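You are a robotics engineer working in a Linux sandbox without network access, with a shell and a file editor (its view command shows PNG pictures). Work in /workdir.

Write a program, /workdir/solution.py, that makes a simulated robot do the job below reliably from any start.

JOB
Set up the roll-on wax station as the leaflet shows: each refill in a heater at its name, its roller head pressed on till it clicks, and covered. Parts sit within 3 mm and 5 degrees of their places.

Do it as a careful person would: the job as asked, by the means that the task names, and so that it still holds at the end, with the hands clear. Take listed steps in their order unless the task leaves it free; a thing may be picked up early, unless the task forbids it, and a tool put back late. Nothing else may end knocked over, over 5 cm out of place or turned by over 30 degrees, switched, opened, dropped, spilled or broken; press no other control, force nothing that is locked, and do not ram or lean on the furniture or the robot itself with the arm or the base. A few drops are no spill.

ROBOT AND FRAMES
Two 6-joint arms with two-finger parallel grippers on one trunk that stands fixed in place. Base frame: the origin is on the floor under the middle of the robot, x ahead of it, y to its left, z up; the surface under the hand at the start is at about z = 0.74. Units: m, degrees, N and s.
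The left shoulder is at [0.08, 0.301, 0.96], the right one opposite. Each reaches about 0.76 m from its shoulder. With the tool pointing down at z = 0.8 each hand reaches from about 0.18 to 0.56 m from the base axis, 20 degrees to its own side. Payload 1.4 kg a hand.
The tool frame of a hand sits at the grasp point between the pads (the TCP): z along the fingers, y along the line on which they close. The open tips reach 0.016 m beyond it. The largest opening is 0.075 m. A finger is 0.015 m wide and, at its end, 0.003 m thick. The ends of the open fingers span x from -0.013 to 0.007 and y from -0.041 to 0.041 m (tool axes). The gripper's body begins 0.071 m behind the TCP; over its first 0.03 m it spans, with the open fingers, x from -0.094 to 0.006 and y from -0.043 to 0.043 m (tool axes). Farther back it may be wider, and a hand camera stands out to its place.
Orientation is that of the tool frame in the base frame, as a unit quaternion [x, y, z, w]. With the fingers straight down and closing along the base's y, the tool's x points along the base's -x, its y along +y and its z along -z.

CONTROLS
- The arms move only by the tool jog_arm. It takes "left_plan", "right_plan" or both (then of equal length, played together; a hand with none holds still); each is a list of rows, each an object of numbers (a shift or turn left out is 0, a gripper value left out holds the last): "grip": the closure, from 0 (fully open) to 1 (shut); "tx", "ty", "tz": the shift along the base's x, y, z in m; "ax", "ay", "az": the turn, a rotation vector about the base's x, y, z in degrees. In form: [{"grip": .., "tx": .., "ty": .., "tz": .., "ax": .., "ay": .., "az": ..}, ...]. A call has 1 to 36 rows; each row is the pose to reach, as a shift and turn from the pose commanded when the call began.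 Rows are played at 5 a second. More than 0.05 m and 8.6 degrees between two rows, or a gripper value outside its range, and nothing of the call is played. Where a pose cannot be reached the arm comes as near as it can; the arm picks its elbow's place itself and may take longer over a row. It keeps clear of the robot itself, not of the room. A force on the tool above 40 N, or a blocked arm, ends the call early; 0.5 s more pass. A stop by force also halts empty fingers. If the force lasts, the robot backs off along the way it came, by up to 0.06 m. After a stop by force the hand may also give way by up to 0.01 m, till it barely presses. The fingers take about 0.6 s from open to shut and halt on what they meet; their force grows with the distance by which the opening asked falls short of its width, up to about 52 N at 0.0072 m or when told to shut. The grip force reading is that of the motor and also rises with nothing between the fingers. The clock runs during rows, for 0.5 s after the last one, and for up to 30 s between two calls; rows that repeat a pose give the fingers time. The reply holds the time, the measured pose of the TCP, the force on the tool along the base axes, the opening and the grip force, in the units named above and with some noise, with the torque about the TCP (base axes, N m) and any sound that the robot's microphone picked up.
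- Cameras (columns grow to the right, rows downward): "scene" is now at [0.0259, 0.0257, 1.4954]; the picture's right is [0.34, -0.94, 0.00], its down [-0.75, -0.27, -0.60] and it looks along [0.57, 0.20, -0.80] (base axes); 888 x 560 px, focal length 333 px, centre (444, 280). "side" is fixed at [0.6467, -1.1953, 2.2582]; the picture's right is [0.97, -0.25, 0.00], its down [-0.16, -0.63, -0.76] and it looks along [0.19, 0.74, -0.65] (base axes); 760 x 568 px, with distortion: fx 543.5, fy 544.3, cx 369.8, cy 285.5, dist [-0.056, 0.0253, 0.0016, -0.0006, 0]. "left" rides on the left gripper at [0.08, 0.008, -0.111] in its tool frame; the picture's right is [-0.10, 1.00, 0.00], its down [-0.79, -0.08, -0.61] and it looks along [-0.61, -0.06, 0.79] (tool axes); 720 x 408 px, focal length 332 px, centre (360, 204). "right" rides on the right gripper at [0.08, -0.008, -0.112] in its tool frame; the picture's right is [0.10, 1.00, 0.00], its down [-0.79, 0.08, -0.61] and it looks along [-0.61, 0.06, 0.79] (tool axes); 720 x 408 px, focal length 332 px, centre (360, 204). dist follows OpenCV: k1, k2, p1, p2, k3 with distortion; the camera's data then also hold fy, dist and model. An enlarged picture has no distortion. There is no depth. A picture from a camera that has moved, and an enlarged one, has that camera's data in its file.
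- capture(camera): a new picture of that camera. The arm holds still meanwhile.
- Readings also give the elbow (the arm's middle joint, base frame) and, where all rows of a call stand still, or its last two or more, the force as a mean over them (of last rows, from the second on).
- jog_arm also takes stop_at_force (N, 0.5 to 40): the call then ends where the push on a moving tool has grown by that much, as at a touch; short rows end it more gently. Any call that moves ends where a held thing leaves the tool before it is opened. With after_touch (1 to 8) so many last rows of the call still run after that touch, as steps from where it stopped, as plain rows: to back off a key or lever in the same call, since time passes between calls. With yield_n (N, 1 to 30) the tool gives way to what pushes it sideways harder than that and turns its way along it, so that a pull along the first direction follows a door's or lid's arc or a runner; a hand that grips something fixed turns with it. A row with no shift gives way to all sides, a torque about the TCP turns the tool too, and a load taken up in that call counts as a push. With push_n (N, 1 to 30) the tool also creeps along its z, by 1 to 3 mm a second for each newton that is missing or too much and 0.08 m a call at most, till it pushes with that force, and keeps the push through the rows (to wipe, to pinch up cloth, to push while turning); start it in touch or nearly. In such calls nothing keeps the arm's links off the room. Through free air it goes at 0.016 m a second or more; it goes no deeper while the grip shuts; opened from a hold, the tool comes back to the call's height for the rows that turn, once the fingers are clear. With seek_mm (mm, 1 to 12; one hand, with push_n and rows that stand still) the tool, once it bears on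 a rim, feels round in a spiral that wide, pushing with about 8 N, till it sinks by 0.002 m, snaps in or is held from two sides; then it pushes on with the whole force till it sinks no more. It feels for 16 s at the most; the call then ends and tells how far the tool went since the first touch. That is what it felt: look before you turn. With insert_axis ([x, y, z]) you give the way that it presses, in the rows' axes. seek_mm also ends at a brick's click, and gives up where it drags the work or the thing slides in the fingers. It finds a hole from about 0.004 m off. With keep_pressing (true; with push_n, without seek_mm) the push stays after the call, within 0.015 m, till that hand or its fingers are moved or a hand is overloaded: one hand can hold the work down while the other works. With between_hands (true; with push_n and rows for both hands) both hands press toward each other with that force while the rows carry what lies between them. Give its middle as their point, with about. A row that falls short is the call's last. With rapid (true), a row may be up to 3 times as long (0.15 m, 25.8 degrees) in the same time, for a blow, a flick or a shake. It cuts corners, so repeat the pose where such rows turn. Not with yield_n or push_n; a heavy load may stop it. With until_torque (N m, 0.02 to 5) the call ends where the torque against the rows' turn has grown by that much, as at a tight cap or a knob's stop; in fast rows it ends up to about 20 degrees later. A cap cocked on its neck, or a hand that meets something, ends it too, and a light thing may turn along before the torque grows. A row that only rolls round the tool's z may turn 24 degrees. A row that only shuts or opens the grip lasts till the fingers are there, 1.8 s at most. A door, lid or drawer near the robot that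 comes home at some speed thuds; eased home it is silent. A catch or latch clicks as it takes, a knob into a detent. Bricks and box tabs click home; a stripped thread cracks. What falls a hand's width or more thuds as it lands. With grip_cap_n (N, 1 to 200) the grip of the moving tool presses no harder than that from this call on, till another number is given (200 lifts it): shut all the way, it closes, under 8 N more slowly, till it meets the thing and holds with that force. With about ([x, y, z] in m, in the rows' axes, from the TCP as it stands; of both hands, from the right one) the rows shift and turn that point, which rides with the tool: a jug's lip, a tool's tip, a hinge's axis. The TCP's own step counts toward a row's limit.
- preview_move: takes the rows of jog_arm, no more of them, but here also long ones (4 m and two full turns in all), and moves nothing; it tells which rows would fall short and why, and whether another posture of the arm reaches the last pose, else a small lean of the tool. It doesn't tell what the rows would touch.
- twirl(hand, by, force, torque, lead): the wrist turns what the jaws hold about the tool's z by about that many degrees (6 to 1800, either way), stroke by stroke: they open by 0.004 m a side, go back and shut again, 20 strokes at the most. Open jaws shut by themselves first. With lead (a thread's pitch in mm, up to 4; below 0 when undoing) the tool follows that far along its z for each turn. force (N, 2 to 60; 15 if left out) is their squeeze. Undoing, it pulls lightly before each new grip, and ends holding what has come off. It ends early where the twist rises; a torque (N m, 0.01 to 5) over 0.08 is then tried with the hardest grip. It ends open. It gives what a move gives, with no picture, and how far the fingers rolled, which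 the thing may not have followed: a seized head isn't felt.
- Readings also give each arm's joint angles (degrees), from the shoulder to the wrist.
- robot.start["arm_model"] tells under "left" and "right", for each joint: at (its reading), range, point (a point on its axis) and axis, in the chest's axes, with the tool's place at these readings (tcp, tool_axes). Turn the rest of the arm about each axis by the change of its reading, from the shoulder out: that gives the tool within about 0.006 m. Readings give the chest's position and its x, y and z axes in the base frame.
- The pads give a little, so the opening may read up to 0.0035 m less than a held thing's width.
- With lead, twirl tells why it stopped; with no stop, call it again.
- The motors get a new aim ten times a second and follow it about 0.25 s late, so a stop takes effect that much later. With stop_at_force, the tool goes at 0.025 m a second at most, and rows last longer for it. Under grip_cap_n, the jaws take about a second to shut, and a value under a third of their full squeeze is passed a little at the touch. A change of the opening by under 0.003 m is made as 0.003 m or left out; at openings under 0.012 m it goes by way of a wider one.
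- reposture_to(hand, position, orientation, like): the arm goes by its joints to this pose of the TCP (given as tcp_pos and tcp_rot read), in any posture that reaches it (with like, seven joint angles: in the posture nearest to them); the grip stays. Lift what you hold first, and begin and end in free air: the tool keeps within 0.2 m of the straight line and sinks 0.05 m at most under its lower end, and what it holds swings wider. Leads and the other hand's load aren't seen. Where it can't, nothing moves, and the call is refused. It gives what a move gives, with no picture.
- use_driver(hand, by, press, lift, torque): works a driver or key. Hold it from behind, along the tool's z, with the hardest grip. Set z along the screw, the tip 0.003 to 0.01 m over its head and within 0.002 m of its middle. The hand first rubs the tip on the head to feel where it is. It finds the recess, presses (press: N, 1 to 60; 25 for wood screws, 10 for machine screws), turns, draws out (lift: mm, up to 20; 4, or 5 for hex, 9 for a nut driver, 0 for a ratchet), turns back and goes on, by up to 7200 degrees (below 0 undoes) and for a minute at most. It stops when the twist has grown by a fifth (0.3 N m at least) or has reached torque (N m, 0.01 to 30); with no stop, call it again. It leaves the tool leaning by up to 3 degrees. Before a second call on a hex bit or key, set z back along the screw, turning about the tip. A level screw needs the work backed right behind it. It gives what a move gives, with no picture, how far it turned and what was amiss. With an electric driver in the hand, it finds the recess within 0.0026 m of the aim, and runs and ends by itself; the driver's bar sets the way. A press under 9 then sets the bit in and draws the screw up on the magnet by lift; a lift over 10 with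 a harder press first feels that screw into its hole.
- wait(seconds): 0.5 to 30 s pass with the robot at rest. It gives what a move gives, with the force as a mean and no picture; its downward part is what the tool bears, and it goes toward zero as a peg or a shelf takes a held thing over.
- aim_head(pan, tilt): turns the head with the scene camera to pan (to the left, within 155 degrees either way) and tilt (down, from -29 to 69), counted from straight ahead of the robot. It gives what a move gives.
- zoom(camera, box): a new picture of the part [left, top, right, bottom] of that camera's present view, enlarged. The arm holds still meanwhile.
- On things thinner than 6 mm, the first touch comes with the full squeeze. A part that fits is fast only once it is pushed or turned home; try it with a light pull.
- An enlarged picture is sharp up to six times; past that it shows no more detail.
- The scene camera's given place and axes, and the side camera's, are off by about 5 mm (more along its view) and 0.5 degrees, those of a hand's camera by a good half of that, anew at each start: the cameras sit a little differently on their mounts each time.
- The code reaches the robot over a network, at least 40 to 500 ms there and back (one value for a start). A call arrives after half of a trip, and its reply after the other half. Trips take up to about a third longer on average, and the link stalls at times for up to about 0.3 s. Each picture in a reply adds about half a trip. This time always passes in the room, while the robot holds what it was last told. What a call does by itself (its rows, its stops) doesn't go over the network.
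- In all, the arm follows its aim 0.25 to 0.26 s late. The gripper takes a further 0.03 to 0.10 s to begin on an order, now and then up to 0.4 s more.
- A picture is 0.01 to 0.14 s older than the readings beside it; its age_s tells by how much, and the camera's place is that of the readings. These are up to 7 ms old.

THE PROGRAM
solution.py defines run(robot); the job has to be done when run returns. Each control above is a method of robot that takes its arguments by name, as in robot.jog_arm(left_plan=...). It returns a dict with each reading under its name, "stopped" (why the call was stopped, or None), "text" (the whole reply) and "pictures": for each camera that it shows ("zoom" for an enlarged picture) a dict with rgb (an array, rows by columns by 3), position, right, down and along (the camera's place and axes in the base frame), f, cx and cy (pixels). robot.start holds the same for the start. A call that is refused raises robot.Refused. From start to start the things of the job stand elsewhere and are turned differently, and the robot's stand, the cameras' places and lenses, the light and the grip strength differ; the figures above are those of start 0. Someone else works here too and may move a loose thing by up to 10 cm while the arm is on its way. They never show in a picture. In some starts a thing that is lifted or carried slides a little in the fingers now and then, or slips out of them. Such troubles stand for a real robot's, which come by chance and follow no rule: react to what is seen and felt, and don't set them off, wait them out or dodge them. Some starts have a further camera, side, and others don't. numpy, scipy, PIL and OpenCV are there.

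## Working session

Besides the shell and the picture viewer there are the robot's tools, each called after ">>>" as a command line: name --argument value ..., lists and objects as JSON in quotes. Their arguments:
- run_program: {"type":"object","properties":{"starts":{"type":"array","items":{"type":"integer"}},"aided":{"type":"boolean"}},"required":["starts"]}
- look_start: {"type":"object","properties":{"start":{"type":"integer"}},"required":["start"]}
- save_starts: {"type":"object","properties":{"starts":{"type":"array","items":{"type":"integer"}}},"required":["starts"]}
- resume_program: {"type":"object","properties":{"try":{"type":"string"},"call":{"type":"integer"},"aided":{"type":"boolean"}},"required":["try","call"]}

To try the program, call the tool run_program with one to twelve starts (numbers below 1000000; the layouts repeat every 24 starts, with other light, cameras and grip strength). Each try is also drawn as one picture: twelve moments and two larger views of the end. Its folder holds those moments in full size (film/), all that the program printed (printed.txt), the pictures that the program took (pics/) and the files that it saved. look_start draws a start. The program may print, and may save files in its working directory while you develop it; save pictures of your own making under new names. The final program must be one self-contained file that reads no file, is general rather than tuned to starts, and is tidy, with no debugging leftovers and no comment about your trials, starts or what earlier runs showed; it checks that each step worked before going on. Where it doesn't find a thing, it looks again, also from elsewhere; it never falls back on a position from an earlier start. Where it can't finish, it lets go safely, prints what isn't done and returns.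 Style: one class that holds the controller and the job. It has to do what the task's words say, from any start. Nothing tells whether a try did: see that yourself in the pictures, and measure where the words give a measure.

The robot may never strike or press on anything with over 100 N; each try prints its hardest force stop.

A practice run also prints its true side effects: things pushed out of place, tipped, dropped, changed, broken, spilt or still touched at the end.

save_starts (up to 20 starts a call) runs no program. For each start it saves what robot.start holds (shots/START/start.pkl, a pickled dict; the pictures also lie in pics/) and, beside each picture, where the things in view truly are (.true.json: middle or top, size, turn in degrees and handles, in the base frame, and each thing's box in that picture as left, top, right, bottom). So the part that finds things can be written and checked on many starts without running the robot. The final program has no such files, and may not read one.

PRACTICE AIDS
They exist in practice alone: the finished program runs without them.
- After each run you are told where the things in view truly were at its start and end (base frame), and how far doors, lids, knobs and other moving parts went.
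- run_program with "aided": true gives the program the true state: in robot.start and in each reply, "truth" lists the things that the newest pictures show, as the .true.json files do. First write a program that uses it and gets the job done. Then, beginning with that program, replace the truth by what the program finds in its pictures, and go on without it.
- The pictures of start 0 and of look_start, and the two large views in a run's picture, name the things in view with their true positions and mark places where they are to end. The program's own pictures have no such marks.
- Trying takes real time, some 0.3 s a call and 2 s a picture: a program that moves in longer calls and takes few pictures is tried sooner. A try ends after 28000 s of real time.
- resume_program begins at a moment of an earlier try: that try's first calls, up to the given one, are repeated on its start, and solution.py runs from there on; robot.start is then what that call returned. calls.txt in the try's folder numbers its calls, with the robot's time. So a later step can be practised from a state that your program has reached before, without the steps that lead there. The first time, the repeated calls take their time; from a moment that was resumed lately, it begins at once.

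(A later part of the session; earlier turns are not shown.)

>>> run_program --starts '[1,6,8,9,10,11]' --aided true

```text
start 1: the program ran to its end; ended at 1136 s after 578 calls; force stops 0; side effects: none; picture: runs/028_start1/film.png
truly, at the start (base frame, m): wax heater dock middle [0.543, -0.067, 0.759], turned -1.0 degrees; heater sleeve middle [0.465, 0.336, 0.798], turned -57.0 degrees; honey wax refill middle [0.573, -0.293, 0.807], turned -77.0 degrees; roller cover middle [0.407, 0.356, 0.757], turned 77.0 degrees; heater sleeve middle [0.51, 0.22, 0.798], turned 14.0 degrees; rose wax refill middle [0.549, -0.369, 0.807], turned 121.0 degrees; roller cover middle [0.418, 0.238, 0.76], turned 80.0 degrees; heater sleeve middle [0.691, 0.293, 0.769], turned 101.0 degrees; aloe wax refill middle [0.553, -0.456, 0.807], turned -101.0 degrees; roller cover middle [0.415, 0.117, 0.76], turned -29.0 degrees; wide roller head middle [0.442, -0.473, 0.759], turned 30.0 degrees; medium roller head middle [0.455, -0.328, 0.759], turned 51.0 degrees; narrow roller head middle [0.403, -0.41, 0.753], turned -38.0 degrees; left wax station board middle [0.516, 0.211, 0.744], turned -89.0 degrees; right wax station board middle [0.539, -0.388, 0.748], turned -77.0 degrees
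truly, at the end (base frame, m): wax heater dock middle [0.543, -0.067, 0.759], turned -1.0 degrees; heater sleeve middle [0.543, -0.062, 0.804], turned -1.0 degrees; honey wax refill middle [0.458, -0.058, 0.825], turned -1.0 degrees; roller cover middle [0.407, 0.356, 0.757], turned 77.0 degrees; heater sleeve middle [0.628, -0.062, 0.804], turned -1.0 degrees; rose wax refill middle [0.543, -0.062, 0.825], turned 179.0 degrees; roller cover middle [0.53, -0.297, 0.76], turned 1.0 degrees; heater sleeve middle [0.458, -0.059, 0.804], turned -1.0 degrees; aloe wax refill middle [0.627, -0.063, 0.825], turned -1.0 degrees; roller cover middle [0.415, 0.117, 0.76], turned -29.0 degrees; wide roller head middle [0.458, -0.059, 0.894], turned -180.0 degrees; medium roller head middle [0.543, -0.063, 0.894], turned 180.0 degrees; narrow roller head middle [0.627, -0.063, 0.893], turned 178.0 degrees; right wax station board middle [0.539, -0.388, 0.748], turned -77.0 degrees; left wax station board middle [0.516, 0.211, 0.744], turned -89.0 degrees
truly, parts that move: nail bar stool seat turns from 0 (shut) to 360 (open) degrees: 0 at the start, 0 to 0 on the way, 0 at the end
[105 224s] STOP stopped in row 9 (left hand): the held thing left the tool; the commanded pose is now the measured one
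[105 224s] SETBACK the sleeve has slipped from the fingers
[510 976s] TROUBLE there is no room to lead the cover in
[510 976s] SETBACK there is no room to lead the cover in
[515 983s] TROUBLE there is no room to lead the cover in
[515 983s] SETBACK there is no room to lead the cover in
[531 1020s] TROUBLE there is no room to lead the cover in
[531 1020s] SETBACK there is no room to lead the cover in
[536 1032s] TROUBLE there is no room to lead the cover in
[536 1032s] SETBACK there is no room to lead the cover in
[541 1044s] TROUBLE there is no room to lead the cover in
[541 1044s] SETBACK there is no room to lead the cover in
[556 1080s] TROUBLE there is no room to lead the cover in
[556 1080s] SETBACK there is no room to lead the cover in
[561 1091s] TROUBLE there is no room to lead the cover in
[561 1091s] SETBACK there is no room to lead the cover in
[566 1104s] TROUBLE there is no room to lead the cover in
[566 1104s] SETBACK there is no room to lead the cover in
Stopped, since there is no room to lead the cover in.
Not done at the honey bay: cover.
Not done at the rose bay: cover.
Not done at the aloe bay: cover.
[578 1136s] end [3, 3, 3] cpu 186.0

start 6: the program ran to its end; ended at 1032 s after 570 calls; force stops 0; side effects: none; picture: runs/028_start6/film.png
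truly, at the start (base frame, m): wax heater dock middle [0.469, -0.094, 0.759], turned -163.0 degrees; heater sleeve middle [0.634, 0.122, 0.757], turned -100.0 degrees; honey wax refill middle [0.533, -0.289, 0.807], turned -92.0 degrees; roller cover middle [0.397, 0.279, 0.76], turned -134.0 degrees; heater sleeve middle [0.511, 0.242, 0.798], turned 0.0 degrees; rose wax refill middle [0.531, -0.374, 0.807], turned -92.0 degrees; roller cover middle [0.428, 0.196, 0.76], turned 116.0 degrees; heater sleeve middle [0.522, 0.152, 0.798], turned 69.0 degrees; aloe wax refill middle [0.529, -0.459, 0.807], turned -92.0 degrees; roller cover middle [0.361, 0.169, 0.76], turned -158.0 degrees; wide roller head middle [0.367, -0.453, 0.759], turned 76.0 degrees; medium roller head middle [0.47, -0.287, 0.759], turned -68.0 degrees; narrow roller head middle [0.462, -0.433, 0.759], turned -79.0 degrees; right wax station board middle [0.476, -0.372, 0.748], turned -92.0 degrees; left wax station board middle [0.488, 0.271, 0.744], turned -98.0 degrees
truly, at the end (base frame, m): wax heater dock middle [0.469, -0.094, 0.759], turned -163.0 degrees; heater sleeve middle [0.39, -0.124, 0.804], turned -163.0 degrees; honey wax refill middle [0.553, -0.074, 0.825], turned -163.0 degrees; roller cover middle [0.471, -0.099, 0.902], turned -163.0 degrees; heater sleeve middle [0.552, -0.074, 0.804], turned 17.0 degrees; rose wax refill middle [0.471, -0.099, 0.825], turned 17.0 degrees; roller cover middle [0.391, -0.125, 0.902], turned 17.0 degrees; heater sleeve middle [0.471, -0.099, 0.804], turned 17.0 degrees; aloe wax refill middle [0.39, -0.124, 0.825], turned 17.0 degrees; roller cover middle [0.552, -0.075, 0.902], turned -163.0 degrees; wide roller head middle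 [0.553, -0.074, 0.893], turned 18.0 degrees; medium roller head middle [0.471, -0.099, 0.893], turned 17.0 degrees; narrow roller head middle [0.39, -0.125, 0.893], turned -163.0 degrees; right wax station board middle [0.476, -0.372, 0.748], turned -92.0 degrees; left wax station board middle [0.488, 0.271, 0.744], turned -98.0 degrees
[570 1032s] end [4, 4, 4] cpu 231.9

start 8: the program ran to its end; ended at 942 s after 527 calls; force stops 0; side effects: none; picture: runs/028_start8/film.png
truly, at the start (base frame, m): wax heater dock middle [0.504, 0.03, 0.759], turned 95.0 degrees; heater sleeve middle [0.588, 0.424, 0.798], turned -62.0 degrees; honey wax refill middle [0.545, -0.174, 0.807], turned -91.0 degrees; roller cover middle [0.459, 0.409, 0.76], turned -117.0 degrees; heater sleeve middle [0.345, 0.351, 0.795], turned 42.0 degrees; rose wax refill middle [0.544, -0.259, 0.807], turned -91.0 degrees; roller cover middle [0.478, 0.341, 0.76], turned 80.0 degrees; heater sleeve middle [0.473, 0.25, 0.798], turned -143.0 degrees; aloe wax refill middle [0.493, -0.365, 0.807], turned 97.0 degrees; roller cover middle [0.388, 0.201, 0.76], turned 9.0 degrees; wide roller head middle [0.418, -0.282, 0.759], turned 151.0 degrees; medium roller head middle [0.46, -0.18, 0.759], turned 100.0 degrees; narrow roller head middle [0.337, -0.219, 0.751], turned -179.0 degrees; right wax station board middle [0.489, -0.259, 0.748], turned -91.0 degrees; left wax station board middle [0.483, 0.325, 0.744], turned -87.0 degrees
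truly, at the end (base frame, m): wax heater dock middle [0.504, 0.03, 0.759], turned 95.0 degrees; heater sleeve middle [0.505, -0.055, 0.804], turned -85.0 degrees; honey wax refill middle [0.505, -0.055, 0.825], turned -85.0 degrees; roller cover middle [0.49, 0.112, 0.902], turned 95.0 degrees; heater sleeve middle [0.498, 0.029, 0.804], turned -85.0 degrees; rose wax refill middle [0.499, 0.028, 0.825], turned -85.0 degrees; roller cover middle [0.498, 0.028, 0.902], turned -85.0 degrees; heater sleeve middle [0.49, 0.113, 0.804], turned -85.0 degrees; aloe wax refill middle [0.49, 0.113, 0.825], turned 95.0 degrees; roller cover middle [0.505, -0.054, 0.902], turned -85.0 degrees; wide roller head middle [0.504, -0.055, 0.893], turned 96.0 degrees; medium roller head middle [0.498, 0.028, 0.893], turned 95.0 degrees; narrow roller head middle [0.49, 0.113, 0.893], turned 95.0 degrees; left wax station board middle [0.483, 0.325, 0.744], turned -87.0 degrees; right wax station board middle [0.489, -0.259, 0.748], turned -91.0 degrees
[527 942s] end [4, 4, 4] cpu 160.0

start 9: the program ran to its end; ended at 973 s after 584 calls; force stops 0; side effects: none; picture: runs/028_start9/film.png
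truly, at the start (base frame, m): wax heater dock middle [0.536, -0.023, 0.759], turned -171.0 degrees; heater sleeve middle [0.603, 0.405, 0.798], turned -87.0 degrees; honey wax refill middle [0.605, -0.179, 0.807], turned -94.0 degrees; roller cover middle [0.469, 0.456, 0.758], turned -147.0 degrees; heater sleeve middle [0.548, 0.323, 0.798], turned -68.0 degrees; rose wax refill middle [0.555, -0.254, 0.807], turned -6.0 degrees; roller cover middle [0.461, 0.358, 0.76], turned 5.0 degrees; heater sleeve middle [0.456, 0.204, 0.798], turned -94.0 degrees; aloe wax refill middle [0.623, -0.369, 0.807], turned 83.0 degrees; roller cover middle [0.538, 0.244, 0.76], turned -10.0 degrees; wide roller head middle [0.458, -0.346, 0.759], turned -161.0 degrees; medium roller head middle [0.437, -0.181, 0.759], turned -74.0 degrees; narrow roller head middle [0.396, -0.277, 0.751], turned 109.0 degrees; right wax station board middle [0.544, -0.26, 0.748], turned -94.0 degrees
truly, at the end (base frame, m): wax heater dock middle [0.536, -0.023, 0.759], turned -171.0 degrees; heater sleeve middle [0.454, -0.043, 0.804], turned -171.0 degrees; honey wax refill middle [0.621, -0.015, 0.825], turned 10.0 degrees; roller cover middle [0.455, -0.042, 0.902], turned 9.0 degrees; heater sleeve middle [0.537, -0.028, 0.804], turned 9.0 degrees; rose wax refill middle [0.537, -0.028, 0.825], turned 9.0 degrees; roller cover middle [0.621, -0.014, 0.902], turned -169.0 degrees; heater sleeve middle [0.621, -0.015, 0.804], turned 10.0 degrees; aloe wax refill middle [0.454, -0.042, 0.825], turned -171.0 degrees; roller cover middle [0.537, -0.027, 0.902], turned 9.0 degrees; wide roller head middle [0.621, -0.015, 0.893], turned 11.0 degrees; medium roller head middle [0.537,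 -0.028, 0.893], turned -171.0 degrees; narrow roller head middle [0.454, -0.042, 0.893], turned 10.0 degrees; left wax station board middle [0.553, 0.317, 0.744], turned -87.0 degrees; right wax station board middle [0.548, -0.26, 0.748], turned -94.0 degrees
truly, parts that move: nail bar stool seat turns from 0 (shut) to 360 (open) degrees: 0 at the start, 0 to 0 on the way, 0 at the end
[86 176s] TROUBLE there is no room to lead the sleeve in
[86 176s] SETBACK there is no room to lead the sleeve in
[87 178s] TROUBLE the left arm finds no free way
[87 178s] SETBACK the left arm finds no free way
[375 614s] SETBACK the medium head is not where it was
[584 973s] end [4, 4, 4] cpu 156.1

start 10: the program ran to its end; ended at 936 s after 537 calls; force stops 0; side effects: none; picture: runs/028_start10/film.png
truly, at the start (base frame, m): wax heater dock middle [0.486, -0.137, 0.759], turned 17.0 degrees; heater sleeve middle [0.63, 0.266, 0.798], turned 156.0 degrees; honey wax refill middle [0.553, -0.337, 0.807], turned 141.0 degrees; roller cover middle [0.488, 0.305, 0.757], turned 132.0 degrees; heater sleeve middle [0.623, 0.201, 0.798], turned 162.0 degrees; rose wax refill middle [0.606, -0.408, 0.807], turned -87.0 degrees; roller cover middle [0.504, 0.187, 0.76], turned -2.0 degrees; heater sleeve middle [0.49, 0.117, 0.798], turned -136.0 degrees; aloe wax refill middle [0.565, -0.435, 0.807], turned 88.0 degrees; roller cover middle [0.409, 0.106, 0.757], turned 44.0 degrees; wide roller head middle [0.426, -0.481, 0.756], turned -138.0 degrees; medium roller head middle [0.496, -0.329, 0.763], turned -87.0 degrees; narrow roller head middle [0.395, -0.405, 0.751], turned 105.0 degrees; right wax station board middle [0.551, -0.411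, 0.748], turned -87.0 degrees
truly, at the end (base frame, m): wax heater dock middle [0.486, -0.136, 0.759], turned 17.0 degrees; heater sleeve middle [0.484, -0.13, 0.804], turned -163.0 degrees; honey wax refill middle [0.403, -0.155, 0.825], turned -163.0 degrees; roller cover middle [0.403, -0.154, 0.902], turned 17.0 degrees; heater sleeve middle [0.403, -0.155, 0.804], turned -163.0 degrees; rose wax refill middle [0.485, -0.13, 0.825], turned 17.0 degrees; roller cover middle [0.484, -0.13, 0.902], turned 18.0 degrees; heater sleeve middle [0.566, -0.107, 0.804], turned -163.0 degrees; aloe wax refill middle [0.567, -0.107, 0.825], turned 17.0 degrees; roller cover middle [0.566, -0.107, 0.902], turned 17.0 degrees; wide roller head middle [0.403, -0.155, 0.893], turned -163.0 degrees; medium roller head middle [0.485, -0.13, 0.893], turned -163.0 degrees; narrow roller head middle [0.567, -0.107, 0.893], turned -163.0 degrees; right wax station board middle [0.551, -0.411, 0.748], turned -87.0 degrees
truly, parts that move: nail bar stool seat turns from 0 (shut) to 360 (open) degrees: 0 at the start, 0 to 0 on the way, 0 at the end
[537 936s] end [4, 4, 4] cpu 158.4

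start 11: the program ran to its end; ended at 976 s after 501 calls; force stops 0; side effects: none; picture: runs/028_start11/film.png
truly, at the start (base frame, m): wax heater dock middle [0.448, 0.007, 0.759], turned -155.0 degrees; heater sleeve middle [0.622, 0.239, 0.795], turned 51.0 degrees; honey wax refill middle [0.552, -0.221, 0.807], turned -91.0 degrees; roller cover middle [0.367, 0.416, 0.757], turned 157.0 degrees; heater sleeve middle [0.485, 0.281, 0.798], turned 90.0 degrees; rose wax refill middle [0.507, -0.307, 0.807], turned -59.0 degrees; roller cover middle [0.437, 0.275, 0.76], turned -87.0 degrees; heater sleeve middle [0.374, 0.241, 0.798], turned 37.0 degrees; aloe wax refill middle [0.474, -0.389, 0.807], turned 128.0 degrees; roller cover middle [0.436, 0.167, 0.76], turned -151.0 degrees; wide roller head middle [0.359, -0.357, 0.751], turned 89.0 degrees; medium roller head middle [0.337, -0.278, 0.751], turned -46.0 degrees; narrow roller head middle [0.431, -0.307, 0.759], turned -1.0 degrees; left wax station board middle [0.487, 0.277, 0.744], turned -87.0 degrees; right wax station board middle [0.496, -0.305, 0.748], turned -91.0 degrees
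truly, at the end (base frame, m): wax heater dock middle [0.448, 0.007, 0.759], turned -155.0 degrees; heater sleeve middle [0.373, -0.033, 0.804], turned 25.0 degrees; honey wax refill middle [0.529, 0.037, 0.825], turned -156.0 degrees; roller cover middle [0.374, -0.033, 0.902], turned 25.0 degrees; heater sleeve middle [0.451, 0.002, 0.804], turned 25.0 degrees; rose wax refill middle [0.452, 0.002, 0.825], turned 25.0 degrees; roller cover middle [0.452, 0.002, 0.902], turned 24.0 degrees; heater sleeve middle [0.528, 0.037, 0.804], turned 25.0 degrees; aloe wax refill middle [0.374, -0.033, 0.825], turned -155.0 degrees; roller cover middle [0.529, 0.037, 0.902], turned -155.0 degrees; wide roller head middle [0.529, 0.037, 0.893], turned -155.0 degrees; medium roller head middle [0.451, 0.002, 0.893], turned -155.0 degrees; narrow roller head middle [0.374, -0.033, 0.893], turned -155.0 degrees; right wax station board middle [0.496, -0.305, 0.748], turned -91.0 degrees; left wax station board middle [0.487, 0.277, 0.744], turned -87.0 degrees
truly, parts that move: nail bar stool seat turns from 0 (shut) to 360 (open) degrees: 0 at the start, 0 to 0 on the way, 0 at the end
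[352 694s] SETBACK the narrow head is not where it was
[501 976s] end [4, 4, 4] cpu 130.8
```

```bash
cd /workdir; ls src dev dev/bak; wc -l src/*; mkdir -p dev/bak/ctx8a; cp src/* dev/bak/ctx8a/
```

```text
dev:
L0.pkl
__pycache__
bak
bundle.py
bundle2.py
collect_survey.py
depth.py
dim.json
drift.py
ed.py
final.py
fkfit.py
fkfit2.py
fkfit3.py
fkfit4.py
fr.py
gripview.py
kinfit.py
lagfit.py
lagfit2.py
ld.py
lib0.py
ls.py
mk.py
mont.py
moves.py
off0.py
off1.pkl
off1.py
off2.py
off3.py
off4.py
off5.py
off6.py
off7.py
off8.py
p1.py
p2.py
p3.py
p4.py
patch_old.py
ready.py
resume.txt
show.py
slide.py
tail.py
tries.py
variants.py
vis0.py
wax.py
x0.py
x1.py
x2.py
x2h.py
x3.py
x4.py
x5.py
x6.py
xl.sh

dev/bak:
ctx4
ctx6a
ctx7a

src:
a_geometry.py
b_arm.py
c_shapes.py
d_picture.py
e_0class.py
e_filter.py
e_seeing.py
f_motion.py
g_plan.py
h_job.py
i_insert.py
j_run.py
   87 src/a_geometry.py
   99 src/b_arm.py
  233 src/c_shapes.py
  248 src/d_picture.py
   22 src/e_0class.py
  100 src/e_filter.py
  316 src/e_seeing.py
  233 src/f_motion.py
  121 src/g_plan.py
   82 src/h_job.py
  107 src/i_insert.py
  182 src/j_run.py
 1830 total
```

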